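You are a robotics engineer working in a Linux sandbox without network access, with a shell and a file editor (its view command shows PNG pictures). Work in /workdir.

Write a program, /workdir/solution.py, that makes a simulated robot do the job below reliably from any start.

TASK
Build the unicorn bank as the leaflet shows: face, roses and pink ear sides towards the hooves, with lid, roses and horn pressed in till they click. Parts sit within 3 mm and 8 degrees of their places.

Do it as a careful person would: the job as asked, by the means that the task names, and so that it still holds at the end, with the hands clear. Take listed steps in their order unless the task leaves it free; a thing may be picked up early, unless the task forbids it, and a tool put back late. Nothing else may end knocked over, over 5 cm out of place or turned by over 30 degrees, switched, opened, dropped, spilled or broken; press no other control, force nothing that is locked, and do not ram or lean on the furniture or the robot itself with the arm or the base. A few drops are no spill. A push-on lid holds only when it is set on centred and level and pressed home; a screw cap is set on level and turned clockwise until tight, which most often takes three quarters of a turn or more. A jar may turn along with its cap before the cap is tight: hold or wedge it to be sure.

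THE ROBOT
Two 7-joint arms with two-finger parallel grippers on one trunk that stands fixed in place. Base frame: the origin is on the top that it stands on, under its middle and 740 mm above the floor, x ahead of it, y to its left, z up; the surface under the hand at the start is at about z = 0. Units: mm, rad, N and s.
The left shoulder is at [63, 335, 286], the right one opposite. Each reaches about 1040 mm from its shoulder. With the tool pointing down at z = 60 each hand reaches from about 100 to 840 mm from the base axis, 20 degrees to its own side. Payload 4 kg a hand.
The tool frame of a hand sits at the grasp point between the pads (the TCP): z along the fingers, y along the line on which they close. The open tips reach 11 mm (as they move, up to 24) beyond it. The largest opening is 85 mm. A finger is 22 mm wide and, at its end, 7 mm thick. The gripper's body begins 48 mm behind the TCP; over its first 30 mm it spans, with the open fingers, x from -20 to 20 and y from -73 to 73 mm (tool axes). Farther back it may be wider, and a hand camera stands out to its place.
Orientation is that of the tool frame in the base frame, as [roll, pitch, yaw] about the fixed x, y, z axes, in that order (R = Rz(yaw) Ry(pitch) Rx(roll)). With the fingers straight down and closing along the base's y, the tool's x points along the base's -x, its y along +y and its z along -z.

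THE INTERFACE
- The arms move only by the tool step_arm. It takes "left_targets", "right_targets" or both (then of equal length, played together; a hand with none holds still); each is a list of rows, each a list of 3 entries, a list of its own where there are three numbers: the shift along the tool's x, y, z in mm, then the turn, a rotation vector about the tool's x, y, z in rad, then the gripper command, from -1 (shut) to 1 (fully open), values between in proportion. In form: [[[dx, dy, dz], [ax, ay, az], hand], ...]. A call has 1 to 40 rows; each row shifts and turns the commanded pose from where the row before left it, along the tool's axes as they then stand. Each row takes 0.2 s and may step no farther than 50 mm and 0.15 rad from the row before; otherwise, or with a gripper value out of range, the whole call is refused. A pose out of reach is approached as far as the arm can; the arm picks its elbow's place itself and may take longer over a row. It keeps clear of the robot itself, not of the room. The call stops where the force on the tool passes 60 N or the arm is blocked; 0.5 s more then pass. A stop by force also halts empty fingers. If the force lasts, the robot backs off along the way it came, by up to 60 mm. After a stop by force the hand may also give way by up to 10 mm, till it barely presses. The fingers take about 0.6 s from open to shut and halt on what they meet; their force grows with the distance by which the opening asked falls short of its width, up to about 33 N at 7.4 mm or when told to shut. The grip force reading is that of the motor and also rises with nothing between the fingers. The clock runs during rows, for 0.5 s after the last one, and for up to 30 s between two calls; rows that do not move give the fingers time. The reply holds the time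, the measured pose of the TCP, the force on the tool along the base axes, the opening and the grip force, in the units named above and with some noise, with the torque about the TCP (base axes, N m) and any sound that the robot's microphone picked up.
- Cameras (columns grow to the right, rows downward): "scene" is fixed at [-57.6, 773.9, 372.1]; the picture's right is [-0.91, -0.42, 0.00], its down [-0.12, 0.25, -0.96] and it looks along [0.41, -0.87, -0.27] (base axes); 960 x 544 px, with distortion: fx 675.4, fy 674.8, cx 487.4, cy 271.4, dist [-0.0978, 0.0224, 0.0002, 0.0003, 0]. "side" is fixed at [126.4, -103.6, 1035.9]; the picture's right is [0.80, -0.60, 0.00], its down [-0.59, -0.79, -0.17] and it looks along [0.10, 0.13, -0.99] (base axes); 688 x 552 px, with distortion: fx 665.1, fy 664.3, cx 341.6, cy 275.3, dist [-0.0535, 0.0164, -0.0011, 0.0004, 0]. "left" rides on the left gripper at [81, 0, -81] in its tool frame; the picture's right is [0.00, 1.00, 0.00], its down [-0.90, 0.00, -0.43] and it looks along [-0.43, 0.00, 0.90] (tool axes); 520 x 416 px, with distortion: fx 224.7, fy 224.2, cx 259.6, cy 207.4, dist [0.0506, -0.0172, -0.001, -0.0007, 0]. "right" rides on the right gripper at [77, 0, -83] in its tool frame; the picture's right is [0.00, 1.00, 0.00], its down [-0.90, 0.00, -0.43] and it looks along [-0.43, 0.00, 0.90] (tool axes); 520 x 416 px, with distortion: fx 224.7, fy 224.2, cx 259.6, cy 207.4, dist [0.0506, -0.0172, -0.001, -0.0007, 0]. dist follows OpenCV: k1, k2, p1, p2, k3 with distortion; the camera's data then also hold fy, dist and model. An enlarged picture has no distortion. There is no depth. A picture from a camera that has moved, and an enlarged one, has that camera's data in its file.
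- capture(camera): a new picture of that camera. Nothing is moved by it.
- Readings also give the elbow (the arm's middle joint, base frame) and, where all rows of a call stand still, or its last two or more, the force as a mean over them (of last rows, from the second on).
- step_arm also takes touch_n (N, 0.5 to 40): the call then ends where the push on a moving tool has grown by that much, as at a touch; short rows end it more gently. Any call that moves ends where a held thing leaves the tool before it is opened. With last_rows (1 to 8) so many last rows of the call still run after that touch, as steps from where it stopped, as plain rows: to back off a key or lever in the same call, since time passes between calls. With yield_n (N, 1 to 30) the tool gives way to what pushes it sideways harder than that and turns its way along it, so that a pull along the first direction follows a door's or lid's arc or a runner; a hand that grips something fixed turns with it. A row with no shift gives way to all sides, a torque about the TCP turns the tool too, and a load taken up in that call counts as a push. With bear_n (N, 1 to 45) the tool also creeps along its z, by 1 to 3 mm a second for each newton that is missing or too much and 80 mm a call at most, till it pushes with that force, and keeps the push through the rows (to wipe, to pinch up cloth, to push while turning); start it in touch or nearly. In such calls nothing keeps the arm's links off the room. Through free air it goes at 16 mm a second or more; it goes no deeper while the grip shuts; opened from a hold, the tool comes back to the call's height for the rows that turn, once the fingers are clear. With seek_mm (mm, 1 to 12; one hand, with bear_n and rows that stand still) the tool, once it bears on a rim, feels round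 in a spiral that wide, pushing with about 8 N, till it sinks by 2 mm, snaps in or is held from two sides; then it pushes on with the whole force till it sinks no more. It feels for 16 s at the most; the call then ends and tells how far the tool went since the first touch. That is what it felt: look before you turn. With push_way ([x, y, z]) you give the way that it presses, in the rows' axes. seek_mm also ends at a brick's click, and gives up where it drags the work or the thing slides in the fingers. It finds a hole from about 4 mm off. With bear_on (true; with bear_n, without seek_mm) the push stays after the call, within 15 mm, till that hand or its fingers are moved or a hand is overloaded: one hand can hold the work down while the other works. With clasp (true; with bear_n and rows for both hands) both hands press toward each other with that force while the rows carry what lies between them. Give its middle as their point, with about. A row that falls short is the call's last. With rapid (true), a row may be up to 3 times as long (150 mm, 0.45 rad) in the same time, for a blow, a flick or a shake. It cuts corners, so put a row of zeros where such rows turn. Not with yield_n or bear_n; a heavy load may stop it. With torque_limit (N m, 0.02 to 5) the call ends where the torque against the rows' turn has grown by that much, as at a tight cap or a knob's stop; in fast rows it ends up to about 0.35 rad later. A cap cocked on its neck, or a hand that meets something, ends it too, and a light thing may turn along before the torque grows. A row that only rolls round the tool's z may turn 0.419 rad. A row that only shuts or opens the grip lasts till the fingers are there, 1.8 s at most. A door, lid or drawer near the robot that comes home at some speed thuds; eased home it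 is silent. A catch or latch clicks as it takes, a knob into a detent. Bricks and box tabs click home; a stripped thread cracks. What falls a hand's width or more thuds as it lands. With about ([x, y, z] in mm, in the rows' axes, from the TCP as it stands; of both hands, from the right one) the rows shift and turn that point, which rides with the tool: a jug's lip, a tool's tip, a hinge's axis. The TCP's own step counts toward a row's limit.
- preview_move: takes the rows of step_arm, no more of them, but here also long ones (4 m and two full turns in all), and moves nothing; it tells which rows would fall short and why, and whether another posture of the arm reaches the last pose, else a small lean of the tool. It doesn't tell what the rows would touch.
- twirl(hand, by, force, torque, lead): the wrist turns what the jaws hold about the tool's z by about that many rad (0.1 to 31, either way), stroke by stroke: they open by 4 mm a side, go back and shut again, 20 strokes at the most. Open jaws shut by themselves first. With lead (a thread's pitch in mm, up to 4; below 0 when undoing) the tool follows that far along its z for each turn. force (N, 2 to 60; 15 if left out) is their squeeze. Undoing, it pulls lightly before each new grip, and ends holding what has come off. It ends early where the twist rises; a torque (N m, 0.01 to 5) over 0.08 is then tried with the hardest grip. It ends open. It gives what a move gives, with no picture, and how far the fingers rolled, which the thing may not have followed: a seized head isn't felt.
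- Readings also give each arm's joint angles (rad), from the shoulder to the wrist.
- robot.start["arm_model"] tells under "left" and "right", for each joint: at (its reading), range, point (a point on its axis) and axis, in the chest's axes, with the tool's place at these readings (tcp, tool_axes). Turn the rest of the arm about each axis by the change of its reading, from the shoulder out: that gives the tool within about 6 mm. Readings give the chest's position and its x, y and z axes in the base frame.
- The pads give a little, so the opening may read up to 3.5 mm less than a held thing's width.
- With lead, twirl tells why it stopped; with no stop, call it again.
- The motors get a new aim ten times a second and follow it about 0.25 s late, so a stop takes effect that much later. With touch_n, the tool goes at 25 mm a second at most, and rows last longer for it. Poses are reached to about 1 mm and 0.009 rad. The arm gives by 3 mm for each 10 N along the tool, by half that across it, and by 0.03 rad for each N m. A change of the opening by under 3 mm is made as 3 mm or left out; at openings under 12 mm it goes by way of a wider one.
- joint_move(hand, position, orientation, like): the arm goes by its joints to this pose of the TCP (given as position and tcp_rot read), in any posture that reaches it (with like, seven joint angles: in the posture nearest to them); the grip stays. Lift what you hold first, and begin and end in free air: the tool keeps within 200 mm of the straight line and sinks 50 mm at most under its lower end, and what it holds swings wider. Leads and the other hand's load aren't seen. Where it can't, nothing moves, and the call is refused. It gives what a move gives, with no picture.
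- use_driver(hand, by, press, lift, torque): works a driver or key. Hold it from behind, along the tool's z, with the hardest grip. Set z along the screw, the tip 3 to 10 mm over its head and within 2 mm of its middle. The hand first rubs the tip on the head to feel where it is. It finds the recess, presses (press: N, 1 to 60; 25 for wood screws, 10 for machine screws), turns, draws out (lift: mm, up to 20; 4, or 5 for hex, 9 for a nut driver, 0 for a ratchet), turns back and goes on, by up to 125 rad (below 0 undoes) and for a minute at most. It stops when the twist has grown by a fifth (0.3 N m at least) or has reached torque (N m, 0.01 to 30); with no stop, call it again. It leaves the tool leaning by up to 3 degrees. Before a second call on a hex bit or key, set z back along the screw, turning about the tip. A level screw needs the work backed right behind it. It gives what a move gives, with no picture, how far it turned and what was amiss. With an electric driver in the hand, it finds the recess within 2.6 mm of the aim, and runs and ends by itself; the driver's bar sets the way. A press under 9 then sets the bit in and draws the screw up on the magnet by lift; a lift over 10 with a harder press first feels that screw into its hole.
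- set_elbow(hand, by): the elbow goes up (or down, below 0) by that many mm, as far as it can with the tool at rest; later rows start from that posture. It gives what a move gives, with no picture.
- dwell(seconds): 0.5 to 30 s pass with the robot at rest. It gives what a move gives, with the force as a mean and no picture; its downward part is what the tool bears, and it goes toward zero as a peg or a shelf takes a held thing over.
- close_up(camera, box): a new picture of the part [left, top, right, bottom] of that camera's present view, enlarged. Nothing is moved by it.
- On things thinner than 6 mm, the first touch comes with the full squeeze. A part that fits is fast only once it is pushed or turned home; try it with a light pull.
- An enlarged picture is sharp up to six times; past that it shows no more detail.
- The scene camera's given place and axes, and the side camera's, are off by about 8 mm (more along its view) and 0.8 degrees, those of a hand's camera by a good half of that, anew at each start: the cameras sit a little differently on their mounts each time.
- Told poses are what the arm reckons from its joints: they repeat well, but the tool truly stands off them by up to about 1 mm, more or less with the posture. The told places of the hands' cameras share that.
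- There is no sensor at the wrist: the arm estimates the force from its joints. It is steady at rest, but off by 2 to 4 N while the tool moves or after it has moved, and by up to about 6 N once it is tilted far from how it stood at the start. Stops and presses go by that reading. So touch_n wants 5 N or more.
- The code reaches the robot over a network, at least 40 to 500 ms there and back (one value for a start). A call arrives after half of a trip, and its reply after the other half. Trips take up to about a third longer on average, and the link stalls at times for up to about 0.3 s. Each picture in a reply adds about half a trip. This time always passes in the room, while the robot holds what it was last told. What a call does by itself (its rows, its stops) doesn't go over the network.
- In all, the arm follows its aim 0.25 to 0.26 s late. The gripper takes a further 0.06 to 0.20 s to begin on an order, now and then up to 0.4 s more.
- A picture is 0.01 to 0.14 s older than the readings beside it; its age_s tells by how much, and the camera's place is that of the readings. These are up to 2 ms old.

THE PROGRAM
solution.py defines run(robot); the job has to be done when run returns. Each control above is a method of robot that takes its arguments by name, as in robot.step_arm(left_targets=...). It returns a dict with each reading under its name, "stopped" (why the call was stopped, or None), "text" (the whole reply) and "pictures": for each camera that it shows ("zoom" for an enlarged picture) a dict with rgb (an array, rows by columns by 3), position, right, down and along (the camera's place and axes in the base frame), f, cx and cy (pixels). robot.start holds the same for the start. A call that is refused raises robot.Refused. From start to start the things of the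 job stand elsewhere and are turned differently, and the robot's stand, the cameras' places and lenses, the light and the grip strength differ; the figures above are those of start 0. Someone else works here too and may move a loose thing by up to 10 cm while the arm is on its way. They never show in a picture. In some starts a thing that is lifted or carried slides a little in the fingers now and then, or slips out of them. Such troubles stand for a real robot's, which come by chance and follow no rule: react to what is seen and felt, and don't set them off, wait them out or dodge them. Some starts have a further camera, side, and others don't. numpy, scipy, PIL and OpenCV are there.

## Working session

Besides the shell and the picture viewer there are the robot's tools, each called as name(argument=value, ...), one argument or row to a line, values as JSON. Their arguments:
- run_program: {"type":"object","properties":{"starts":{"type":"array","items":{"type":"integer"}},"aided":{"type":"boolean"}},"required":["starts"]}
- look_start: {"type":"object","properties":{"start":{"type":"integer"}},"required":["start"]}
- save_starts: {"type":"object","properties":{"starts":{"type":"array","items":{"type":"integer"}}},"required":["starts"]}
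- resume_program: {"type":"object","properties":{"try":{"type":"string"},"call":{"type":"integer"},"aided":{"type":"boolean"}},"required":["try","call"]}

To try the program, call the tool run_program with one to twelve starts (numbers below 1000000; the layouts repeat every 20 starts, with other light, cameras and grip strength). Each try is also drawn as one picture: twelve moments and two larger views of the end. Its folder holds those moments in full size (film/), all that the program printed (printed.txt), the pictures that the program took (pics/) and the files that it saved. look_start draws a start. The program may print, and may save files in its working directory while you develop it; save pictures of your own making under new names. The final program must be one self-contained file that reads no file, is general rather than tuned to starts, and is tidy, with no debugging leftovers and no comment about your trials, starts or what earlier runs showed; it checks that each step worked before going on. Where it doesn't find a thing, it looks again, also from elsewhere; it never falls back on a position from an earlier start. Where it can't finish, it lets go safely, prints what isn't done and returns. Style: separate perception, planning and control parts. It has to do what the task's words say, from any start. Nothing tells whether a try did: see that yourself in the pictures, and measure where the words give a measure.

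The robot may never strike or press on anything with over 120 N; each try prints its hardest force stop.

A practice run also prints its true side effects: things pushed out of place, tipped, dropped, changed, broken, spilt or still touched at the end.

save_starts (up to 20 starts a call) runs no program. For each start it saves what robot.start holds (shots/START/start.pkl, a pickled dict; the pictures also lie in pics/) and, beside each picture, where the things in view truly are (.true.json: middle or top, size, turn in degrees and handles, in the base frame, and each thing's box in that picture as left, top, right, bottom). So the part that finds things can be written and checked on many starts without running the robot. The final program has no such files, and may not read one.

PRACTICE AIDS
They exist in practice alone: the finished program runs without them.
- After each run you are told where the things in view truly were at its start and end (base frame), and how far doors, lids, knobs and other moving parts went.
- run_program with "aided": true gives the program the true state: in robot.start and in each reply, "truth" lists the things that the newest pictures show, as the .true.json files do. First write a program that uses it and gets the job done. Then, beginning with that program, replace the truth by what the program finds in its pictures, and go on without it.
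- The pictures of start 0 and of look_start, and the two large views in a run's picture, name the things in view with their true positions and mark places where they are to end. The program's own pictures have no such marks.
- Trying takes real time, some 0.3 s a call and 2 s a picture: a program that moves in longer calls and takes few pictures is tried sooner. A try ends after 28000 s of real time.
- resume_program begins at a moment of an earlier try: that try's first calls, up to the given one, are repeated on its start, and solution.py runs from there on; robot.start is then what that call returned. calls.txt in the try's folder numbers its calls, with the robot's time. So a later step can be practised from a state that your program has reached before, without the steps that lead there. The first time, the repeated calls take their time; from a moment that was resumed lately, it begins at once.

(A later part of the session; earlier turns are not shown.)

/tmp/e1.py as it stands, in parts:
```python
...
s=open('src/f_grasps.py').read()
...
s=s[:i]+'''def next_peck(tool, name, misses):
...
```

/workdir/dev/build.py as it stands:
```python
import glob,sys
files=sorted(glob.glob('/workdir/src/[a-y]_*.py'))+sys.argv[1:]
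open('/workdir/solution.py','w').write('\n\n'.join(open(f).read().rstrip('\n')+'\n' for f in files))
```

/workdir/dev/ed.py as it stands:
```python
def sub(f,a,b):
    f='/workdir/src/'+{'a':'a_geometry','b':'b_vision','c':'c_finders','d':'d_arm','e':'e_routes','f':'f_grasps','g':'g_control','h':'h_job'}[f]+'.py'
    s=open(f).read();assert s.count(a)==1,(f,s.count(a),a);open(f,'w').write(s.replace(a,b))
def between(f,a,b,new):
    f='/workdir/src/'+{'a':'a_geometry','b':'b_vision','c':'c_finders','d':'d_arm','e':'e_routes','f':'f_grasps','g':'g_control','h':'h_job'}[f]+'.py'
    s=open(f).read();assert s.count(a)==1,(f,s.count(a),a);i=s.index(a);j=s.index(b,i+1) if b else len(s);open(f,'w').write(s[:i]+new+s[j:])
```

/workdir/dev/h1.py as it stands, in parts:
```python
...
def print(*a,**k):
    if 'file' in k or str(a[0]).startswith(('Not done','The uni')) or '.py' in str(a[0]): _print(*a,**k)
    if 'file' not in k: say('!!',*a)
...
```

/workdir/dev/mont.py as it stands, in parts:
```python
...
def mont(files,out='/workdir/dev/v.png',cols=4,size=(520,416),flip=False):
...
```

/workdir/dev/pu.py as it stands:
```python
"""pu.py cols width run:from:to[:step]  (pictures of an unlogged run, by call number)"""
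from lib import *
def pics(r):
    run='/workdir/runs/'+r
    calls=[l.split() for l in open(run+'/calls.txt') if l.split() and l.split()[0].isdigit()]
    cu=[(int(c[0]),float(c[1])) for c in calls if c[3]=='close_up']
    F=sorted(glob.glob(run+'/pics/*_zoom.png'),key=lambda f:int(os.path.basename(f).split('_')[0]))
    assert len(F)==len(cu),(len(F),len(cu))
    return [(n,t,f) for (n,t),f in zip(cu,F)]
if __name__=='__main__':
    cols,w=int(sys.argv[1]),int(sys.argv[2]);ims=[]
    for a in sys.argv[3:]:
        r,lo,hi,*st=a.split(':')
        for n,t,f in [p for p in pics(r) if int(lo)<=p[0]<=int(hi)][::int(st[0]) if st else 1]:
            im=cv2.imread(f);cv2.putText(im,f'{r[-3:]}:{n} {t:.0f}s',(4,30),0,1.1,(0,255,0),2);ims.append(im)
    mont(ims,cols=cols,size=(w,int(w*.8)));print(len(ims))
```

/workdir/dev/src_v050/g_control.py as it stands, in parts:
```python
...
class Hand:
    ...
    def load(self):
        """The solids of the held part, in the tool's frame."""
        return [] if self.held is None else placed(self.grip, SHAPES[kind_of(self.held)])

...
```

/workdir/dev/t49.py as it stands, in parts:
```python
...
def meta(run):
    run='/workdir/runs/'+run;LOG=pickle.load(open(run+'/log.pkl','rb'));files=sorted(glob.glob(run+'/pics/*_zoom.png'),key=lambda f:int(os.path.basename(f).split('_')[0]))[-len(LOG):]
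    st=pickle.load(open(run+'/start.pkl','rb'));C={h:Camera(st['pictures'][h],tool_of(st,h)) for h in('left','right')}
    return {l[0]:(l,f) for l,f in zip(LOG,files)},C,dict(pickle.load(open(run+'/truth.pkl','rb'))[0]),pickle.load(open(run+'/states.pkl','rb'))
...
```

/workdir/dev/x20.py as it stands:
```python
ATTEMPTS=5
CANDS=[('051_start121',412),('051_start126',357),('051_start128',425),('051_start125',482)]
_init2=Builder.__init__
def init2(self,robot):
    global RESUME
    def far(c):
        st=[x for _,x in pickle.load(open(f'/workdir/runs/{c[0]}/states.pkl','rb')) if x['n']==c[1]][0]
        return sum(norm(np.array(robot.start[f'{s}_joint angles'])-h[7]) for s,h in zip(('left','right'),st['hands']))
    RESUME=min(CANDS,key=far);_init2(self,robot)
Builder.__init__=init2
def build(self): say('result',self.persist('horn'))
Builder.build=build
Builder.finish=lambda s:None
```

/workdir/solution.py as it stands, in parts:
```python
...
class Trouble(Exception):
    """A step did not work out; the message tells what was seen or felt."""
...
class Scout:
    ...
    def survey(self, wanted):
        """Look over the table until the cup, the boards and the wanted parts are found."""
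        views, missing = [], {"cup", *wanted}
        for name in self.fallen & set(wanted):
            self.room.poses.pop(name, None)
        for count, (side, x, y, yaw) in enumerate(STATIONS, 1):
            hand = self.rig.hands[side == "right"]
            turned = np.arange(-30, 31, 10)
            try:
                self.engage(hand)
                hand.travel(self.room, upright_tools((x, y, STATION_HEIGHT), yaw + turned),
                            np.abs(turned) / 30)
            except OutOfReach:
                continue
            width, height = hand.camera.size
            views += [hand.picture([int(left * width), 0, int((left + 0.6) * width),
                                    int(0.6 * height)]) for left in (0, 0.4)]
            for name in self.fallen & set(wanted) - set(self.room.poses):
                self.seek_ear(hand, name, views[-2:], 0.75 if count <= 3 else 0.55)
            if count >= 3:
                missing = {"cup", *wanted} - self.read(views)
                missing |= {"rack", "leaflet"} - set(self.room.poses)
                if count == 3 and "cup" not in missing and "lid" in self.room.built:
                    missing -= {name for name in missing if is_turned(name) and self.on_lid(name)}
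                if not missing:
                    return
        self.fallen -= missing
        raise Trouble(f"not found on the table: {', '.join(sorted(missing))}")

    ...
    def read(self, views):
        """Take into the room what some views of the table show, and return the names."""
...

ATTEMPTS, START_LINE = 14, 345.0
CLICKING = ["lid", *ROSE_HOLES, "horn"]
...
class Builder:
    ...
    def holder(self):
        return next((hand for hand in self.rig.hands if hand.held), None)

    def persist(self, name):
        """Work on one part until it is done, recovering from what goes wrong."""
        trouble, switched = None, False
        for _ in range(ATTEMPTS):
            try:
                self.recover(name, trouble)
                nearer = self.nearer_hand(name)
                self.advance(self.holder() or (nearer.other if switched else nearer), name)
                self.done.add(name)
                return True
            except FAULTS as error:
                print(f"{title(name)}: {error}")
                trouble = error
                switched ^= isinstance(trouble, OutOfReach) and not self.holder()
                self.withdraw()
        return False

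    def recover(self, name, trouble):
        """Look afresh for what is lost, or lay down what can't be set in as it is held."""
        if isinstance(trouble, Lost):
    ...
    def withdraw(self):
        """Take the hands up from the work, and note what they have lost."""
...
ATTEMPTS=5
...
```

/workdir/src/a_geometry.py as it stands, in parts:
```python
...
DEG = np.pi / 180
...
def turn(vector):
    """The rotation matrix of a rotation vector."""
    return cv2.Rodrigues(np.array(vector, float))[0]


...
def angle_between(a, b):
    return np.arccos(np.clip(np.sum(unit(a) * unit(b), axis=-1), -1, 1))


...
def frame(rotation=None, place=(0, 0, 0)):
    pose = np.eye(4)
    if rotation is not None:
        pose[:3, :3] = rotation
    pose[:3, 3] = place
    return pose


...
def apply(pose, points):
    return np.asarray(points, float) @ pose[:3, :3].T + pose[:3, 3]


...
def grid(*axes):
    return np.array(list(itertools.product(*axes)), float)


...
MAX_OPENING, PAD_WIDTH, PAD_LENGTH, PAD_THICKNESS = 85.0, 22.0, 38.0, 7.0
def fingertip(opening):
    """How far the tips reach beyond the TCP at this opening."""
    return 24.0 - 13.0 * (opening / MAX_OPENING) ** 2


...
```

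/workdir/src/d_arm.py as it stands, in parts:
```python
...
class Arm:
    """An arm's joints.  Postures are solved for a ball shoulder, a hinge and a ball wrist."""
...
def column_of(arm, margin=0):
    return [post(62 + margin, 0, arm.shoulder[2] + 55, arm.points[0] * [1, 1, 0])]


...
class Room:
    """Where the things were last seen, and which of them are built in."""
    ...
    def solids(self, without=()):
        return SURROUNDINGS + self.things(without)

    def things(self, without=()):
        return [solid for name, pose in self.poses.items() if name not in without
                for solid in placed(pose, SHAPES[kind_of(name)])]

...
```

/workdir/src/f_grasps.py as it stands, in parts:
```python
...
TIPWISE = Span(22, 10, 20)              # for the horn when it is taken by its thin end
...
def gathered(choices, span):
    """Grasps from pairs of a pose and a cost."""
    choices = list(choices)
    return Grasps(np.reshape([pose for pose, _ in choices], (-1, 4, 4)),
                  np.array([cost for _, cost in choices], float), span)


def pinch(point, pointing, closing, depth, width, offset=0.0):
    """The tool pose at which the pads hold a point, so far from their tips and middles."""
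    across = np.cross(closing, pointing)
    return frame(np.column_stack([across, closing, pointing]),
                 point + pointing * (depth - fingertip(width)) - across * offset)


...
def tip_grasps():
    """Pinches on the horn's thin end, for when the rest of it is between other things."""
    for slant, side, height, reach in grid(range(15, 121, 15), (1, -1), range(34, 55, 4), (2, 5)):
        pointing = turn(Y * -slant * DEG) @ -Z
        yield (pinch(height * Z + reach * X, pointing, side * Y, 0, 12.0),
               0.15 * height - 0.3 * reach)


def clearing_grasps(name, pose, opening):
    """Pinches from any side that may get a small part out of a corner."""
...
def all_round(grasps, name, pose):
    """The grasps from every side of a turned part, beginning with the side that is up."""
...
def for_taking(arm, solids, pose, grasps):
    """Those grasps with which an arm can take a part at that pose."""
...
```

```bash
cd /workdir; d=$(ls -d runs/* | tail -1); echo $d; grep -v -E '^ *[0-9]+ +(fit (lid|cup)|read|#)' $d/trace.txt | cut -c1-150 | head -70
```

```text
runs/052_start126
 357 advance left horn [1088s]
 359 !! horn: the horn has not been seen
 359 survey ['horn'] [1095s]
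 373  fit horn [250.1  14.5 106.9] yaw 0.0 tilt 101.5 [ 0.14 -0.97 -0.2 ] 0.65 [ 0.6  0.  -1. ]
 373 advance left horn [1136s]
 375  fit horn [249.9  14.6 107.2] yaw 0.0 tilt 101.9 [ 0.14 -0.97 -0.21] 0.61 [ 0.8 -0.1 -1.2]
 377  fit horn [250.2  14.7 105.7] yaw 4.0 tilt 101.5 [ 0.14 -0.97 -0.2 ] 0.61 [ 0.5 -0.2  0.2]
 377   building_grasps None 20.1s
 377   building_grasps None 18.9s
 377   shifting_grasps (40, 8.6, 22) 11.1s
 377 pick left horn [1199s]
 379  grasp [ 0.09 -1.28 50.19] point [ 0.07 -0.96 -0.26] cam [ 0.02 -0.26  0.97] tilt 27
 379  confirm [0. 0. 0.]
 389 !! horn: the fingers shut to 0.0 mm
 389  leave left open 22.0 0.1 tips 96.8 [-0.4  1.2 -0.3]
 391 advance left horn [1297s]
 393  fit horn [251.   18.5 106.2] yaw 0.0 tilt 97.4 [ 0.06 -0.99 -0.13] 0.57 [ 0.4 -0.5 -2.1]
 395  fit horn [251.3  18.1 105.1] yaw 1.1 tilt 100.8 [ 0.07 -0.98 -0.19] 0.56 [-0.  -0.4  0.5]
 395   building_grasps None 20.0s
 395   building_grasps None 15.8s
 395   shifting_grasps (14, 9.1, 22) 9.4s
 395 pick left horn [1359s]
 396  grasp [ 0.07 -1.28 54.19] point [ 0.05 -0.96 -0.26] cam [ 0.01 -0.26  0.97] tilt 26
 396  confirm [0. 0. 0.]
 403  leave left open 5.6 3.8 tips 93.7 [-1.4 -0.6  2.6]
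 405 !! horn: it has left the fingers
 405 survey ['horn'] [1404s]
 421  fit horn [251.4  19.5 108.4] yaw 0.0 tilt 103.0 [ 0.06 -0.97 -0.23] 0.64 [ 0.3 -0.9 -1.9]
 421 advance left horn [1452s]
 423  fit horn [251.5  20.1 106.3] yaw 0.0 tilt 97.9 [ 0.05 -0.99 -0.14] 0.59 [ 0.2 -1.1 -2. ]
 425  fit horn [251.6  19.6 105.3] yaw 8.3 tilt 101.1 [ 0.06 -0.98 -0.19] 0.6 [-0.2 -0.9  0.4]
 425   building_grasps None 20.4s
 425   building_grasps None 16.1s
 425   shifting_grasps (22, 8.7, 22) 11.0s
 425 pick left horn [1511s]
 427  grasp [-0.1  -1.28 54.19] point [-0.08 -0.96 -0.26] cam [-0.02 -0.26  0.97] tilt 26
 427  confirm [0. 0. 0.]
 437 !! horn: the fingers shut to 0.0 mm
 437  leave left open 22.0 0.0 tips 95.8 [-1.5 -1.   0.3]
 439 advance left horn [1602s]
 441  fit horn [251.9  21.9 106.6] yaw 0.0 tilt 99.3 [ 0.04 -0.99 -0.16] 0.62 [ 1.1  0.  -1.7]
 443  fit horn [252.2  21.7 105.2] yaw 5.6 tilt 100.8 [ 0.05 -0.98 -0.19] 0.61 [0.6 0.1 0.3]
 443   building_grasps None 17.8s
 443   building_grasps None 14.3s
 443   shifting_grasps (10, 9.3, 22) 8.7s
 443 pick left horn [1661s]
 444  grasp [-0.06 -1.28 54.19] point [-0.05 -0.96 -0.26] cam [-0.01 -0.26  0.97] tilt 26
 444  confirm [0. 0. 0.]
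 454 !! horn: the fingers shut to 0.0 mm
 454  leave left open 22.0 0.0 tips 93.5 [-0.6 -0.2  1.2]
 456 result False
 456 end [1737s]
```

```bash
cd /workdir/dev && cat > e56.py <<'EOF'
from ed import *
between('f','def tip_grasps():','def clearing_grasps(','''def tip_grasps():
    """Pinches on the horn's thin end, for when the rest of it is between other things.

    The pads have to reach past its axis where it is thickest between them.
    """
    for slant, side, height, reach in grid((15, 30, 45, 90, 100, 110), (1, -1), range(32, 49, 2),
                                           (2, 4.5)):
        pointing, corner = turn(Y * -slant * DEG) @ -Z, side * PAD_WIDTH / 2 * (slant >= 90)
        yield (pinch(height * Z + reach * X, pointing, side * Y, 0, 12.0, corner),
               0.15 * height - 0.4 * reach)


''')
EOF
python3 e56.py; cat > t97.py <<'EOF'
from t49 import *
import time
for g,c in tip_grasps():
    C=apply(g,[[-11,0,fingertip(12)],[11,0,fingertip(12)]]).round(1)
    if abs(c-(0.15*40-.8))<1e-6: print(round(np.degrees(angle_between(g[:3,2],-Z))),C[:,[0,2]].tolist())
for r,n,side in(('051_start126',383,0),('051_start128',446,0)):
    st=[x for l,x in meta(r)[3] if x['n']<n and (l in('slide','pick') or n==700)][-1];room=Room();room.poses,room.built=dict(st['poses']),list(st['built'])
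    S=pickle.load(open(f'/workdir/runs/{r}/start.pkl','rb'));chest=frame(np.transpose(S["chest axes"]), S["chest position"])
    arms=[Arm(S['arm_model'][k],chest) for k in('left','right')];arm=arms[side];solids=room.solids(['horn'])+column_of(arms[1-side],15)
    t=time.time();G=for_taking(arm,solids,room.poses['horn'],all_round(gathered(tip_grasps(),TIPWISE),'horn',room.poses['horn']))
    print(r,round(time.time()-t,1),len(G.costs),[(apply(g,[[-11,0,23.7],[11,0,23.7]]).round().tolist(),round(np.degrees(angle_between(g[:3,2],-Z))),round(float(c),1)) for g,c in sorted(zip(G.poses,G.costs),key=lambda x:x[1])[:3]],flush=True)
EOF
python3 t97.py
```

```text
15 [[12.6, 42.8], [-8.6, 37.2]]
15 [[-8.6, 37.2], [12.6, 42.8]]
30 [[11.5, 45.5], [-7.5, 34.5]]
30 [[-7.5, 34.5], [11.5, 45.5]]
45 [[9.8, 47.8], [-5.8, 32.2]]
45 [[-5.8, 32.2], [9.8, 47.8]]
90 [[2.0, 62.0], [2.0, 40.0]]
90 [[2.0, 40.0], [2.0, 62.0]]
100 [[-1.8, 61.7], [2.0, 40.0]]
100 [[2.0, 40.0], [-1.8, 61.7]]
110 [[-5.5, 60.7], [2.0, 40.0]]
110 [[2.0, 40.0], [-5.5, 60.7]]
051_start126 1.2 204 [([[0.0, -2.0, 38.0], [-0.0, 2.0, 60.0]], 100, 6.6), ([[-0.0, 2.0, 60.0], [0.0, -2.0, 38.0]], 100, 6.7), ([[1.0, -4.0, 48.0], [1.0, -4.0, 70.0]], 90, 6.8)]
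051_start128 2.2 804 [([[-5.0, 3.0, 37.0], [13.0, -8.0, 43.0]], 15, 6.4), ([[14.0, -5.0, 41.0], [-6.0, 2.0, 35.0]], 15, 6.5), ([[-6.0, 2.0, 35.0], [14.0, -5.0, 41.0]], 15, 6.5)]
```

```bash
cd /workdir; sed -i 's/^ATTEMPTS=5/ATTEMPTS=4/' dev/x20.py; python3 dev/build.py dev/h1.py dev/x20.py
```

```text
(no output)
```

resume_program(
  try="051_start126",
  call=357,
  aided=true,
)

```text
start 126: the program ran to its end; ended at 1018 s after 82 calls; force stops 0; side effects: none; picture: runs/053_start126/film.png
truly, at the start (base frame, mm): bank cup middle [248.0, 20.0, 45.0], turned -93.0 degrees; face sleeve middle [350.0, 333.0, 48.0], turned 177.0 degrees; foam ear middle [275.0, -122.0, 35.0], turned -87.0 degrees; foam ear middle [278.0, -177.0, 35.0], turned -87.0 degrees; maned bank lid middle [206.0, 251.0, 28.0], turned 6.0 degrees; peg rose middle [220.0, 131.0, 19.0], turned -7.0 degrees; peg rose middle [144.0, -67.0, 10.0], turned 7.0 degrees; peg rose middle [142.0, -116.0, 19.0], turned -177.0 degrees; peg horn middle [404.0, -93.0, 8.0], turned -116.0 degrees; bank first parts board middle [287.0, 206.0, 5.0], turned -95.0 degrees; leaflet middle [542.0, -25.0, 133.0], turned -88.0 degrees; bank second parts board middle [238.0, -179.0, 11.0], turned -87.0 degrees
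truly, at the end (base frame, mm): bank cup middle [247.0, 21.0, 45.0], turned -95.0 degrees; face sleeve middle [256.0, 20.0, 47.0], turned -94.0 degrees; foam ear middle [267.0, 48.0, 108.0], turned -94.0 degrees; foam ear middle [262.0, -9.0, 108.0], turned -94.0 degrees; maned bank lid middle [255.0, 20.0, 99.0], turned -94.0 degrees; peg rose middle [235.0, 47.0, 96.0], turned -39.0 degrees; peg rose middle [222.0, 23.0, 96.0], turned -120.0 degrees; peg rose middle [231.0, -4.0, 96.0], turned -107.0 degrees; peg horn middle [251.0, 20.0, 117.0], turned -128.0 degrees; bank first parts board middle [287.0, 206.0, 5.0], turned -95.0 degrees; bank second parts board middle [238.0, -179.0, 11.0], turned -87.0 degrees; leaflet middle [542.0, -25.0, 133.0], turned -88.0 degrees
```

```bash
cd /workdir; d=$(ls -d runs/* | tail -1); echo $d; grep -v -E '^ *[0-9]+ +(fit (lid|cup)|read|#)' $d/trace.txt | cut -c1-150 | head -70
```

```text
runs/053_start126
 357 advance left horn [2s]
 359 !! horn: the horn has not been seen
 359 survey ['horn'] [10s]
 373  fit horn [250.2  14.3 106.8] yaw 0.0 tilt 101.2 [ 0.14 -0.97 -0.19] 0.68 [ 0.5  0.3 -1.1]
 373 advance left horn [60s]
 375  fit horn [249.3  14.9 107.8] yaw 0.0 tilt 102.5 [ 0.14 -0.97 -0.22] 0.61 [ 1.3 -0.4 -1.6]
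 377  fit horn [250.6  14.9 105. ] yaw 10.8 tilt 101.6 [ 0.14 -0.97 -0.2 ] 0.69 [ 0.1 -0.4  0.8]
 377   building_grasps None 24.9s
 377   building_grasps None 20.5s
 377   shifting_grasps (198, 6.7, 22) 13.8s
 377 pick left horn [134s]
 379  grasp [-0.19 -3.75 59.  ] point [-0.05 -1.   -0.  ] cam [ 0. -0.  1.] tilt 12
 379  confirm [0. 0. 0.]
 387  leave left open 6.4 23.6 tips 88.9 [-0.2 -0.1 -0.1]
 389 lay_down left [196s]
 395  leave left open 22.0 0.1 tips 3.5 [-1.  -0.3  1.1]
 399  fit horn [415.5 406.8  10.7] yaw 3.3 tilt 101.1 [ 0.01 -0.98 -0.19] 0.69 [0.1 0.  1.9]
 402  fit horn [415.5 406.6  12.5] yaw -3.2 tilt 101.7 [ 0.01 -0.98 -0.2 ] 0.41 [0.2 0.1 0.4]
 402   building_grasps (28, 7.5, 30) 22.8s
 402 pick left horn [354s]
 405  grasp [-0.18  2.72 21.27] point [ 0.04 -0.64 -0.77] cam [-0.05  0.76 -0.64] tilt 62
 406  confirm [-0.16 -0.28  0.  ]
 412  leave left open 16.4 13.3 tips 10.5 [-2.7  1.1  0.9]
 414 set_in left horn [409s]
 415  held horn [-0.16 -0.28  0.71] [-0.  -1.1  0. ] op 16.4 sh 0.99 0.78
 421  held horn [-0.06 -0.06  0.14] [-0.  -0.1  0. ] op 16.0 sh 0.99 0.82
 421  insert slant 39 true-est part [-1.  -0.3  0.4] bank [ 0.2 -0.7 -1.3]
 425  peck True depth 7.0 off [ 1.1 -0.3  0.1] open 16.4
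 427  leave left open 24.4 0.1 tips 120.5 [-0.9 -0.7 -1.7]
 429 check left ['horn'] [459s]
 432  seated horn 0.9166666666666666
 432 press left horn [467s]
 437  leave left open 0.0 17.9 tips 151.9 [-0.2  0.3  3. ]
 439 result True
 439 end [488s]
```

```bash
cd /workdir && grep -n -B1 -A3 "^class .*Trouble\|^class Trouble\|^FAULTS" src/*.py | head -50; sed -n 1,30p src/a_geometry.py
```

```text
src/a_geometry.py-28-
src/a_geometry.py:29:class Trouble(Exception):
src/a_geometry.py-30-    """A step did not work out; the message tells what was seen or felt."""
src/a_geometry.py-31-
src/a_geometry.py-32-
src/a_geometry.py:33:class Lost(Trouble):
src/a_geometry.py-34-    """A thing is not where it was last seen."""
src/a_geometry.py-35-
src/a_geometry.py-36-
src/a_geometry.py:37:class BadGrip(Trouble):
src/a_geometry.py-38-    """A part can't be set in the way it is held."""
src/a_geometry.py-39-
src/a_geometry.py-40-
src/a_geometry.py:41:class OutOfReach(Trouble):
src/a_geometry.py-42-    """A hand can't do what was asked of it."""
src/a_geometry.py-43-
src/a_geometry.py-44-
--
src/a_geometry.py-48-
src/a_geometry.py:49:FAULTS = (Trouble, ValueError, cv2.error)       # a fit that breaks down is trouble, too
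src/a_geometry.py-50-
src/a_geometry.py-51-
src/a_geometry.py-52-def norm(v):
"""Builds the unicorn bank: sleeve, lid, three roses, two ears and the horn.

The file has five parts: geometry and the parts' dimensions, perception (pictures to
poses), planning (poses to grasps and routes), control (routes to robot calls) and the
job itself.  Lengths are in mm, angles in rad, poses are 4 x 4 matrices in the base frame.
"""
import contextlib
import copy
import heapq
import itertools
from collections import namedtuple

import cv2
import numpy as np
from numpy.linalg import inv as inverse
from scipy.linalg import block_diag
from scipy.optimize import least_squares
from scipy.spatial.transform import Rotation

# ======================================================================================
# Geometry
# ======================================================================================

X, Y, Z = np.eye(3)
DOWN = np.diag([-1.0, 1.0, -1.0])       # fingers down, camera towards the robot
DEG = np.pi / 180


class Trouble(Exception):
    """A step did not work out; the message tells what was seen or felt."""
```

```bash
cd /workdir/dev && cat > e57.py <<'EOF'
from ed import *
sub('a','''class BadGrip(Trouble):''','''class Missing(Trouble):
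    """A thing does not show anywhere on the table."""


class BadGrip(Trouble):''')
sub('h','raise Trouble(f"not found on the table:','raise Missing(f"not found on the table:')
sub('h','ATTEMPTS, START_LINE = 14, 345.0','ATTEMPTS, SEARCHES, START_LINE = 14, 4, 345.0')
sub('h','''        trouble, switched = None, False
        for _ in range(ATTEMPTS):
            try:''','''        trouble, switched, searches = None, False, 0
        for _ in range(ATTEMPTS):
            try:''')
sub('h','''                switched ^= isinstance(trouble, OutOfReach) and not self.holder()
                self.withdraw()
''','''                switched ^= isinstance(trouble, OutOfReach) and not self.holder()
                self.withdraw()
            searches += isinstance(trouble, Missing)
            if searches == SEARCHES:
                break
''')
EOF
python3 e57.py; cd ..; python3 dev/build.py; awk 'length>100' solution.py; python3 -m pyflakes solution.py 2>&1 | head; python3 - <<'EOF'
import ast,builtins,re
src=open('/workdir/solution.py').read();t=ast.parse(src)
ns={};exec(compile(src,'s','exec'),ns)
import symtable
def walk(s):
    for y in s.get_symbols():
        if y.is_global() and y.is_referenced() and y.get_name() not in ns and not hasattr(builtins,y.get_name()): print('undefined',y.get_name(),s.get_name())
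    for c in s.get_children(): walk(c)
walk(symtable.symtable(src,'s','exec'))
for n in ast.walk(t):
    if isinstance(n,(ast.FunctionDef,ast.ClassDef)) and len(re.findall(r'\b'+n.name+r'\b',src))<2: print('unused',n.name)
for k in ns:
    if k.isupper() and len(re.findall(r'\b'+k+r'\b',src))<2: print('unused',k)
print(len(src.splitlines()))
EOF
grep -n -i "truth\|open(\|pickle\|start [0-9]\|run 0" solution.py; cp -r src dev/src_v054; cp solution.py dev/solution_v054.py
```

```text
python3.13: No module named pyflakes
undefined name top
undefined place top
undefined width top
undefined height top
undefined hoof top
undefined side top
undefined size top
undefined at top
undefined x top
undefined y top
undefined z top
undefined roll top
unused run
3042
```

run_program(
  starts=[152,153,154,155,156,157,158,159,160,161,162,163],
)

```text
start 152: the program ran to its end; ended at 1360 s after 550 calls; force stops 0; side effects: none; picture: runs/054_start152/film.png
truly, at the start (base frame, mm): bank cup middle [290.0, -28.0, 45.0], turned -91.0 degrees; face sleeve middle [355.0, 300.0, 48.0], turned 47.0 degrees; foam ear middle [365.0, -200.0, 35.0], turned -90.0 degrees; foam ear middle [365.0, -255.0, 35.0], turned -90.0 degrees; maned bank lid middle [190.0, 173.0, 28.0], turned 146.0 degrees; peg rose middle [454.0, -346.0, 10.0], turned -177.0 degrees; peg rose middle [184.0, -165.0, 10.0], turned -28.0 degrees; peg rose middle [228.0, -283.0, 19.0], turned 18.0 degrees; peg horn middle [351.0, -132.0, 8.0], turned 13.0 degrees; bank second parts board middle [325.0, -255.0, 11.0], turned -90.0 degrees; leaflet middle [554.0, -51.0, 133.0], turned -91.0 degrees; bank first parts board middle [285.0, 178.0, 5.0], turned -89.0 degrees
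truly, at the end (base frame, mm): bank cup middle [290.0, -27.0, 45.0], turned -90.0 degrees; face sleeve middle [299.0, -27.0, 47.0], turned -90.0 degrees; foam ear middle [307.0, 1.0, 108.0], turned -90.0 degrees; foam ear middle [307.0, -56.0, 108.0], turned -90.0 degrees; maned bank lid middle [299.0, -27.0, 99.0], turned -90.0 degrees; peg rose middle [276.0, -2.0, 96.0], turned 11.0 degrees; peg rose middle [265.0, -27.0, 96.0], turned -15.0 degrees; peg rose middle [276.0, -53.0, 96.0], turned -103.0 degrees; peg horn middle [295.0, -27.0, 117.0], turned 15.0 degrees; bank second parts board middle [325.0, -255.0, 11.0], turned -90.0 degrees
pink rose: it is left to the left hand
yellow rose: the right arm stopped on its way: stopped (right hand): the held thing left the tool; the commanded pose is now the measured one
yellow rose: the yellow rose has not been seen
horn: the right arm stopped on its way: stopped (right hand): the held thing left the tool; the commanded pose is now the measured one
horn: the horn has not been seen
horn: it has left the fingers
horn: the right arm stopped on its way: stopped (right hand): the held thing left the tool; the commanded pose is now the measured one
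horn: the horn has not been seen
The unicorn bank is built.

start 153: the program ran to its end; ended at 995 s after 414 calls; force stops 0; side effects: none; picture: runs/054_start153/film.png
truly, at the start (base frame, mm): bank cup middle [303.0, 104.0, 45.0], turned -70.0 degrees; face sleeve middle [314.0, 435.0, 48.0], turned -110.0 degrees; foam ear middle [365.0, -50.0, 35.0], turned -90.0 degrees; foam ear middle [365.0, -105.0, 35.0], turned -90.0 degrees; maned bank lid middle [321.0, 256.0, 28.0], turned -166.0 degrees; peg rose middle [196.0, 231.0, 11.0], turned -80.0 degrees; peg rose middle [215.0, -146.0, 11.0], turned -85.0 degrees; peg rose middle [188.0, -105.0, 10.0], turned 101.0 degrees; peg horn middle [460.0, -117.0, 8.0], turned -48.0 degrees; leaflet middle [601.0, 81.0, 133.0], turned -89.0 degrees; bank second parts board middle [325.0, -105.0, 11.0], turned -90.0 degrees; bank first parts board middle [302.0, 304.0, 5.0], turned -90.0 degrees
truly, at the end (base frame, mm): bank cup middle [304.0, 105.0, 45.0], turned -70.0 degrees; face sleeve middle [311.0, 107.0, 47.0], turned -70.0 degrees; foam ear middle [310.0, 138.0, 108.0], turned -71.0 degrees; foam ear middle [330.0, 84.0, 108.0], turned -70.0 degrees; maned bank lid middle [312.0, 108.0, 99.0], turned -70.0 degrees; peg rose middle [282.0, 124.0, 96.0], turned -174.0 degrees; peg rose middle [280.0, 96.0, 96.0], turned 140.0 degrees; peg rose middle [299.0, 76.0, 96.0], turned -128.0 degrees; peg horn middle [308.0, 107.0, 117.0], turned -74.0 degrees
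pink rose: it is left to the left hand
blue rose: it is left to the right hand
The unicorn bank is built.

start 154: the program ran to its end; ended at 1046 s after 503 calls; force stops 0; side effects: none; picture: runs/054_start154/film.png
truly, at the start (base frame, mm): bank cup middle [362.0, -35.0, 45.0], turned -91.0 degrees; face sleeve middle [408.0, 172.0, 52.0], turned -4.0 degrees; foam ear middle [339.0, -187.0, 35.0], turned -88.0 degrees; foam ear middle [341.0, -242.0, 35.0], turned -88.0 degrees; maned bank lid middle [219.0, 177.0, 28.0], turned -127.0 degrees; peg rose middle [382.0, -390.0, 10.0], turned -89.0 degrees; peg rose middle [240.0, -156.0, 19.0], turned 73.0 degrees; peg rose middle [321.0, -329.0, 19.0], turned 8.0 degrees; peg horn middle [291.0, -155.0, 17.0], turned 59.0 degrees; leaflet middle [617.0, -11.0, 133.0], turned -91.0 degrees; bank first parts board middle [319.0, 171.0, 5.0], turned -86.0 degrees; bank second parts board middle [301.0, -243.0, 11.0], turned -88.0 degrees
truly, at the end (base frame, mm): bank cup middle [363.0, -36.0, 45.0], turned -92.0 degrees; face sleeve middle [371.0, -36.0, 47.0], turned -92.0 degrees; foam ear middle [381.0, -8.0, 108.0], turned -92.0 degrees; foam ear middle [379.0, -65.0, 108.0], turned -91.0 degrees; maned bank lid middle [371.0, -36.0, 99.0], turned -92.0 degrees; peg rose middle [350.0, -10.0, 96.0], turned 41.0 degrees; peg rose middle [337.0, -35.0, 96.0], turned 64.0 degrees; peg rose middle [348.0, -61.0, 96.0], turned -163.0 degrees; peg horn middle [367.0, -36.0, 117.0], turned 145.0 degrees; bank second parts board middle [301.0, -245.0, 11.0], turned -88.0 degrees
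sleeve: the sleeve does not show in the fingers
left ear: it does not go in
The unicorn bank is built.

start 155: the program ran to its end; ended at 891 s after 412 calls; force stops 0; side effects: none; picture: runs/054_start155/film.png
truly, at the start (base frame, mm): bank cup middle [319.0, 150.0, 45.0], turned -83.0 degrees; face sleeve middle [361.0, 522.0, 48.0], turned -171.0 degrees; foam ear middle [334.0, 16.0, 35.0], turned -85.0 degrees; foam ear middle [339.0, -39.0, 35.0], turned -85.0 degrees; maned bank lid middle [232.0, 383.0, 28.0], turned 159.0 degrees; peg rose middle [278.0, -186.0, 10.0], turned -22.0 degrees; peg rose middle [448.0, 2.0, 10.0], turned 34.0 degrees; peg rose middle [203.0, -67.0, 19.0], turned -178.0 degrees; peg horn middle [435.0, -138.0, 8.0], turned 124.0 degrees; bank first parts board middle [301.0, 391.0, 5.0], turned -81.0 degrees; bank second parts board middle [299.0, -43.0, 11.0], turned -85.0 degrees; leaflet middle [587.0, 124.0, 133.0], turned -88.0 degrees
truly, at the end (base frame, mm): bank cup middle [319.0, 153.0, 45.0], turned -83.0 degrees; face sleeve middle [327.0, 154.0, 47.0], turned -83.0 degrees; foam ear middle [332.0, 183.0, 108.0], turned -83.0 degrees; foam ear middle [339.0, 126.0, 108.0], turned -83.0 degrees; maned bank lid middle [327.0, 154.0, 99.0], turned -83.0 degrees; peg rose middle [301.0, 176.0, 96.0], turned 159.0 degrees; peg rose middle [293.0, 149.0, 96.0], turned 169.0 degrees; peg rose middle [307.0, 126.0, 96.0], turned -122.0 degrees; peg horn middle [323.0, 153.0, 117.0], turned -152.0 degrees; bank first parts board middle [301.0, 391.0, 5.0], turned -81.0 degrees
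sleeve: it has left the fingers
lid: it is left to the right hand
blue rose: it is left to the left hand
The unicorn bank is built.

start 156: the program ran to its end; ended at 853 s after 406 calls; force stops 0; side effects: none; picture: runs/054_start156/film.png
truly, at the start (base frame, mm): bank cup middle [298.0, -8.0, 45.0], turned -75.0 degrees; face sleeve middle [422.0, 281.0, 48.0], turned 6.0 degrees; foam ear middle [365.0, -150.0, 35.0], turned -90.0 degrees; foam ear middle [365.0, -205.0, 35.0], turned -90.0 degrees; maned bank lid middle [199.0, 150.0, 25.0], turned 86.0 degrees; peg rose middle [437.0, 146.0, 10.0], turned 47.0 degrees; peg rose middle [185.0, -217.0, 10.0], turned -73.0 degrees; peg rose middle [442.0, -153.0, 10.0], turned 165.0 degrees; peg horn middle [438.0, -199.0, 13.0], turned 5.0 degrees; leaflet middle [621.0, 17.0, 133.0], turned -89.0 degrees; bank first parts board middle [320.0, 206.0, 5.0], turned -91.0 degrees; bank second parts board middle [325.0, -205.0, 11.0], turned -90.0 degrees
truly, at the end (base frame, mm): bank cup middle [298.0, -6.0, 45.0], turned -76.0 degrees; face sleeve middle [306.0, -4.0, 47.0], turned -74.0 degrees; foam ear middle [308.0, 26.0, 108.0], turned -75.0 degrees; foam ear middle [322.0, -30.0, 108.0], turned -75.0 degrees; maned bank lid middle [306.0, -4.0, 99.0], turned -75.0 degrees; peg rose middle [278.0, 15.0, 96.0], turned -35.0 degrees; peg rose middle [274.0, -13.0, 96.0], turned 109.0 degrees; peg rose middle [291.0, -35.0, 96.0], turned -142.0 degrees; peg horn middle [303.0, -5.0, 117.0], turned 150.0 degrees
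pink rose: it is left to the left hand
right ear: the right ear has moved
The unicorn bank is built.

start 157: the program ran to its end; ended at 810 s after 374 calls; force stops 0; side effects: none; picture: runs/054_start157/film.png
truly, at the start (base frame, mm): bank cup middle [331.0, 85.0, 45.0], turned -88.0 degrees; face sleeve middle [373.0, 451.0, 49.0], turned -26.0 degrees; foam ear middle [361.0, -50.0, 35.0], turned -97.0 degrees; foam ear middle [354.0, -105.0, 35.0], turned -97.0 degrees; maned bank lid middle [235.0, 336.0, 28.0], turned -158.0 degrees; peg rose middle [179.0, 213.0, 10.0], turned -10.0 degrees; peg rose middle [206.0, -14.0, 10.0], turned 62.0 degrees; peg rose middle [323.0, -46.0, 19.0], turned -52.0 degrees; peg horn middle [382.0, -105.0, 17.0], turned 130.0 degrees; bank first parts board middle [313.0, 339.0, 5.0], turned -87.0 degrees; leaflet middle [575.0, 89.0, 133.0], turned -90.0 degrees; bank second parts board middle [315.0, -100.0, 11.0], turned -97.0 degrees
truly, at the end (base frame, mm): bank cup middle [332.0, 85.0, 45.0], turned -87.0 degrees; face sleeve middle [341.0, 85.0, 47.0], turned -87.0 degrees; foam ear middle [348.0, 115.0, 108.0], turned -87.0 degrees; foam ear middle [351.0, 57.0, 108.0], turned -87.0 degrees; maned bank lid middle [340.0, 85.0, 99.0], turned -87.0 degrees; peg rose middle [317.0, 110.0, 96.0], turned 166.0 degrees; peg rose middle [306.0, 84.0, 96.0], turned 117.0 degrees; peg rose middle [319.0, 59.0, 96.0], turned -145.0 degrees; peg horn middle [336.0, 85.0, 117.0], turned -171.0 degrees
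The unicorn bank is built.

start 158: the program ran to its end; ended at 1389 s after 550 calls; force stops 0; side effects: none; picture: runs/054_start158/film.png
truly, at the start (base frame, mm): bank cup middle [305.0, 34.0, 45.0], turned -75.0 degrees; face sleeve middle [384.0, 206.0, 50.0], turned 101.0 degrees; foam ear middle [314.0, -110.0, 35.0], turned -76.0 degrees; foam ear middle [328.0, -163.0, 35.0], turned -76.0 degrees; maned bank lid middle [251.0, 212.0, 28.0], turned -81.0 degrees; peg rose middle [437.0, -31.0, 10.0], turned -73.0 degrees; peg rose middle [181.0, -198.0, 10.0], turned -161.0 degrees; peg rose middle [457.0, -232.0, 10.0], turned 75.0 degrees; peg horn middle [221.0, -225.0, 17.0], turned -116.0 degrees; bank second parts board middle [289.0, -173.0, 11.0], turned -76.0 degrees; leaflet middle [596.0, 22.0, 133.0], turned -95.0 degrees; bank first parts board middle [287.0, 260.0, 5.0], turned -81.0 degrees
truly, at the end (base frame, mm): bank cup middle [305.0, 33.0, 45.0], turned -74.0 degrees; face sleeve middle [313.0, 36.0, 47.0], turned -73.0 degrees; foam ear middle [314.0, 66.0, 108.0], turned -74.0 degrees; foam ear middle [330.0, 11.0, 108.0], turned -74.0 degrees; maned bank lid middle [313.0, 36.0, 99.0], turned -73.0 degrees; peg rose middle [284.0, 54.0, 96.0], turned 3.0 degrees; peg rose middle [281.0, 26.0, 96.0], turned -172.0 degrees; peg rose middle [299.0, 5.0, 96.0], turned -146.0 degrees; peg horn middle [309.0, 35.0, 117.0], turned -146.0 degrees
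blue rose: the blue rose has moved
blue rose: the blue rose is not where it was seen
right ear: it does not reach the lid
horn: it is left to the left hand
The unicorn bank is built.

start 159: the program ran to its end; ended at 1162 s after 514 calls; force stops 0; side effects: none; picture: runs/054_start159/film.png
truly, at the start (base frame, mm): bank cup middle [330.0, 158.0, 45.0], turned -100.0 degrees; face sleeve middle [405.0, 463.0, 49.0], turned 154.0 degrees; foam ear middle [354.0, 7.0, 35.0], turned -90.0 degrees; foam ear middle [354.0, -48.0, 35.0], turned -90.0 degrees; maned bank lid middle [280.0, 334.0, 28.0], turned 11.0 degrees; peg rose middle [297.0, 81.0, 10.0], turned 99.0 degrees; peg rose middle [403.0, -130.0, 19.0], turned 87.0 degrees; peg rose middle [238.0, -140.0, 19.0], turned 91.0 degrees; peg horn middle [335.0, -210.0, 8.0], turned -7.0 degrees; leaflet middle [611.0, 179.0, 133.0], turned -88.0 degrees; bank second parts board middle [314.0, -48.0, 11.0], turned -90.0 degrees; bank first parts board middle [348.0, 353.0, 5.0], turned -80.0 degrees
truly, at the end (base frame, mm): bank cup middle [329.0, 160.0, 45.0], turned -99.0 degrees; face sleeve middle [337.0, 158.0, 47.0], turned -99.0 degrees; foam ear middle [350.0, 185.0, 108.0], turned -99.0 degrees; foam ear middle [342.0, 128.0, 108.0], turned -99.0 degrees; maned bank lid middle [337.0, 158.0, 99.0], turned -99.0 degrees; peg rose middle [319.0, 187.0, 96.0], turned 114.0 degrees; peg rose middle [304.0, 164.0, 96.0], turned 83.0 degrees; peg rose middle [311.0, 137.0, 96.0], turned -149.0 degrees; peg horn middle [333.0, 159.0, 117.0], turned -165.0 degrees
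left ear: it does not go in
left ear: it is left to the right hand
horn: it has left the fingers
horn: the horn is not where it was seen
The unicorn bank is built.

start 160: the program ran to its end; ended at 962 s after 417 calls; force stops 0; side effects: none; picture: runs/054_start160/film.png
truly, at the start (base frame, mm): bank cup middle [323.0, 1.0, 45.0], turned -65.0 degrees; face sleeve middle [390.0, 176.0, 52.0], turned -155.0 degrees; foam ear middle [340.0, -156.0, 35.0], turned -92.0 degrees; foam ear middle [338.0, -210.0, 35.0], turned -92.0 degrees; maned bank lid middle [257.0, 262.0, 28.0], turned -174.0 degrees; peg rose middle [450.0, -314.0, 10.0], turned -97.0 degrees; peg rose middle [414.0, -256.0, 10.0], turned -103.0 degrees; peg rose middle [172.0, -145.0, 10.0], turned -14.0 degrees; peg horn middle [334.0, -111.0, 17.0], turned 177.0 degrees; bank second parts board middle [298.0, -209.0, 11.0], turned -92.0 degrees; leaflet middle [607.0, 15.0, 133.0], turned -90.0 degrees; bank first parts board middle [347.0, 211.0, 5.0], turned -99.0 degrees
truly, at the end (base frame, mm): bank cup middle [323.0, 5.0, 45.0], turned -65.0 degrees; face sleeve middle [331.0, 10.0, 47.0], turned -65.0 degrees; foam ear middle [326.0, 39.0, 108.0], turned -64.0 degrees; foam ear middle [351.0, -13.0, 108.0], turned -65.0 degrees; maned bank lid middle [331.0, 9.0, 99.0], turned -65.0 degrees; peg rose middle [299.0, 22.0, 96.0], turned 66.0 degrees; peg rose middle [300.0, -6.0, 96.0], turned -155.0 degrees; peg rose middle [321.0, -24.0, 96.0], turned -91.0 degrees; peg horn middle [327.0, 7.0, 117.0], turned 178.0 degrees
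sleeve: the sleeve is not where it was seen
horn: it is left to the left hand
The unicorn bank is built.

start 161: the program ran to its end; ended at 1129 s after 485 calls; force stops 0; side effects: none; picture: runs/054_start161/film.png
truly, at the start (base frame, mm): bank cup middle [320.0, -22.0, 45.0], turned -87.0 degrees; face sleeve middle [432.0, 310.0, 47.0], turned 62.0 degrees; foam ear middle [365.0, -200.0, 35.0], turned -90.0 degrees; foam ear middle [365.0, -255.0, 35.0], turned -90.0 degrees; maned bank lid middle [216.0, 209.0, 27.0], turned 157.0 degrees; peg rose middle [181.0, -289.0, 10.0], turned -20.0 degrees; peg rose middle [247.0, -298.0, 19.0], turned 14.0 degrees; peg rose middle [270.0, -136.0, 10.0], turned 6.0 degrees; peg horn middle [217.0, -248.0, 14.0], turned 178.0 degrees; bank second parts board middle [325.0, -255.0, 11.0], turned -90.0 degrees; leaflet middle [580.0, -84.0, 133.0], turned -100.0 degrees; bank first parts board middle [326.0, 194.0, 5.0], turned -86.0 degrees
truly, at the end (base frame, mm): bank cup middle [322.0, -23.0, 45.0], turned -86.0 degrees; face sleeve middle [330.0, -22.0, 47.0], turned -86.0 degrees; foam ear middle [337.0, 7.0, 108.0], turned -86.0 degrees; foam ear middle [341.0, -51.0, 108.0], turned -87.0 degrees; maned bank lid middle [330.0, -23.0, 99.0], turned -87.0 degrees; peg rose middle [306.0, 1.0, 96.0], turned -49.0 degrees; peg rose middle [296.0, -25.0, 96.0], turned -117.0 degrees; peg rose middle [309.0, -50.0, 96.0], turned -133.0 degrees; peg horn middle [326.0, -23.0, 117.0], turned 167.0 degrees; bank second parts board middle [325.0, -255.0, 11.0], turned -90.0 degrees
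sleeve: the sleeve is not where it was seen
sleeve: the sleeve has moved
sleeve: the sleeve is not where it was seen
blue rose: it is left to the left hand
yellow rose: no clear way for the right hand
The unicorn bank is built.

start 162: the program ran to its end; ended at 858 s after 404 calls; force stops 0; side effects: none; picture: runs/054_start162/film.png
truly, at the start (base frame, mm): bank cup middle [275.0, 100.0, 45.0], turned -90.0 degrees; face sleeve middle [339.0, 427.0, 50.0], turned -177.0 degrees; foam ear middle [315.0, -50.0, 35.0], turned -90.0 degrees; foam ear middle [315.0, -105.0, 35.0], turned -90.0 degrees; maned bank lid middle [176.0, 253.0, 26.0], turned 105.0 degrees; peg rose middle [364.0, -194.0, 19.0], turned -74.0 degrees; peg rose middle [139.0, -20.0, 10.0], turned -142.0 degrees; peg rose middle [356.0, -242.0, 10.0], turned 10.0 degrees; peg horn middle [342.0, 10.0, 12.0], turned 50.0 degrees; bank first parts board middle [285.0, 328.0, 5.0], turned -88.0 degrees; leaflet middle [506.0, 79.0, 133.0], turned -88.0 degrees; bank second parts board middle [275.0, -105.0, 11.0], turned -90.0 degrees
truly, at the end (base frame, mm): bank cup middle [274.0, 100.0, 45.0], turned -89.0 degrees; face sleeve middle [283.0, 100.0, 47.0], turned -89.0 degrees; foam ear middle [291.0, 129.0, 108.0], turned -89.0 degrees; foam ear middle [292.0, 71.0, 108.0], turned -89.0 degrees; maned bank lid middle [282.0, 100.0, 99.0], turned -89.0 degrees; peg rose middle [259.0, 125.0, 96.0], turned -33.0 degrees; peg rose middle [248.0, 99.0, 96.0], turned 176.0 degrees; peg rose middle [260.0, 74.0, 96.0], turned -145.0 degrees; peg horn middle [278.0, 100.0, 117.0], turned 176.0 degrees
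lid: it is left to the right hand
blue rose: it is left to the left hand
The unicorn bank is built.

start 163: the program ran to its end; ended at 761 s after 330 calls; force stops 0; side effects: none; picture: runs/054_start163/film.png
truly, at the start (base frame, mm): bank cup middle [334.0, 164.0, 45.0], turned -103.0 degrees; face sleeve middle [409.0, 302.0, 49.0], turned 168.0 degrees; foam ear middle [367.0, 5.0, 35.0], turned -92.0 degrees; foam ear middle [365.0, -50.0, 35.0], turned -92.0 degrees; maned bank lid middle [413.0, 462.0, 28.0], turned 43.0 degrees; peg rose middle [229.0, -69.0, 19.0], turned 6.0 degrees; peg rose middle [449.0, 200.0, 10.0], turned 58.0 degrees; peg rose middle [260.0, -130.0, 19.0], turned 68.0 degrees; peg horn middle [421.0, -53.0, 17.0], turned -87.0 degrees; bank second parts board middle [325.0, -48.0, 11.0], turned -92.0 degrees; bank first parts board middle [330.0, 390.0, 5.0], turned -95.0 degrees; leaflet middle [618.0, 178.0, 133.0], turned -89.0 degrees
truly, at the end (base frame, mm): bank cup middle [334.0, 164.0, 45.0], turned -103.0 degrees; face sleeve middle [279.0, -270.0, 43.0], turned 83.0 degrees; foam ear middle [367.0, 5.0, 35.0], turned -92.0 degrees; foam ear middle [365.0, -50.0, 35.0], turned -92.0 degrees; maned bank lid middle [413.0, 462.0, 28.0], turned 43.0 degrees; peg rose middle [229.0, -69.0, 19.0], turned 6.0 degrees; peg rose middle [449.0, 200.0, 10.0], turned 58.0 degrees; peg rose middle [260.0, -130.0, 19.0], turned 68.0 degrees; peg horn middle [421.0, -53.0, 17.0], turned -87.0 degrees; bank first parts board middle [330.0, 390.0, 5.0], turned -95.0 degrees
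sleeve: no clear way for the left hand
sleeve: the left arm stopped on its way: stopped (left hand): the held thing left the tool; the commanded pose is now the measured one
sleeve: the sleeve has not been seen
sleeve: the lid is not where it was seen
sleeve: the lid is not where it was seen
sleeve: the lid is not where it was seen
sleeve: the lid is not where it was seen
sleeve: the lid is not where it was seen
sleeve: the lid is not where it was seen
sleeve: the lid is not where it was seen
sleeve: the lid is not where it was seen
sleeve: the lid is not where it was seen
sleeve: the lid is not where it was seen
sleeve: the lid is not where it was seen
Not done: sleeve, lid, pink rose, blue rose, yellow rose, left ear, right ear, horn.
```

```bash
cd /workdir; ls runs/054_start163 runs/054_start163/film | head -40; awk '$1<=75' runs/054_start163/calls.txt | tr '\n' ';' | cut -c1-2200; cd dev; python3 - <<'EOF'
from pu import *
ims=[]
for s in range(152,163):
    n,t,f=pics(f'054_start{s}')[-1];im=cv2.imread(f);cv2.putText(im,str(s),(4,40),0,1.4,(0,255,0),3);ims.append(im)
mont(ims,cols=4,size=(400,320))
EOF
```

```text
runs/054_start163:
calls.txt
film
film.png
pics
printed.txt
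solution.py

runs/054_start163/film:
00_0s.png
01_36s.png
02_74s.png
03_99s.png
04_142s.png
05_183s.png
06_250s.png
07_315s.png
08_396s.png
09_495s.png
10_621s.png
11_761s.png
1 1.2 s step_arm;2 2.3 s step_arm;3 4.2 s joint_move;4 7.1 s joint_move;5 7.3 s close_up;6 7.5 s close_up;7 10.4 s joint_move;8 15.7 s joint_move;9 26.0 s joint_move;10 26.2 s close_up;11 26.5 s close_up;12 29.3 s joint_move;13 29.4 s close_up;14 29.8 s close_up;15 36.2 s joint_move;16 39.0 s joint_move;17 39.1 s close_up;18 46.2 s joint_move;19 46.4 s close_up;20 56.2 s joint_move;21 56.4 s close_up;22 60.0 s joint_move;23 66.3 s joint_move;24 66.5 s close_up;25 69.4 s joint_move;26 74.3 s joint_move;27 74.5 s close_up;28 79.1 s joint_move;29 81.4 s joint_move;30 81.6 s close_up;31 83.5 s step_arm;32 87.8 s joint_move;33 88.0 s close_up;34 90.3 s step_arm;35 91.5 s step_arm;36 93.4 s step_arm;37 94.6 s step_arm;38 95.7 s step_arm;39 97.4 s step_arm;40 98.6 s step_arm;41 98.8 s close_up;42 100.7 s joint_move;43 113.9 s joint_move;44 115.7 s step_arm;45 115.8 s close_up;46 117.6 s step_arm;47 117.8 s close_up;48 119.0 s joint_move;49 120.4 s step_arm;50 120.5 s close_up;51 121.9 s step_arm;52 122.4 s close_up;53 134.5 s joint_move;54 138.5 s joint_move;55 142.2 s joint_move;56 145.3 s joint_move;57 148.1 s joint_move;58 148.2 s close_up;59 148.5 s close_up;60 151.4 s joint_move;61 159.2 s joint_move;62 164.6 s joint_move;63 164.8 s close_up;64 165.0 s close_up;65 167.3 s joint_move;66 167.5 s close_up;67 167.8 s close_up;68 173.8 s joint_move;69 177.5 s joint_move;70 181.8 s joint_move;71 183.4 s joint_move;72 183.6 s close_up;73 188.9 s joint_move;74 189.0 s close_up;75 195.1 s joint_move;
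```

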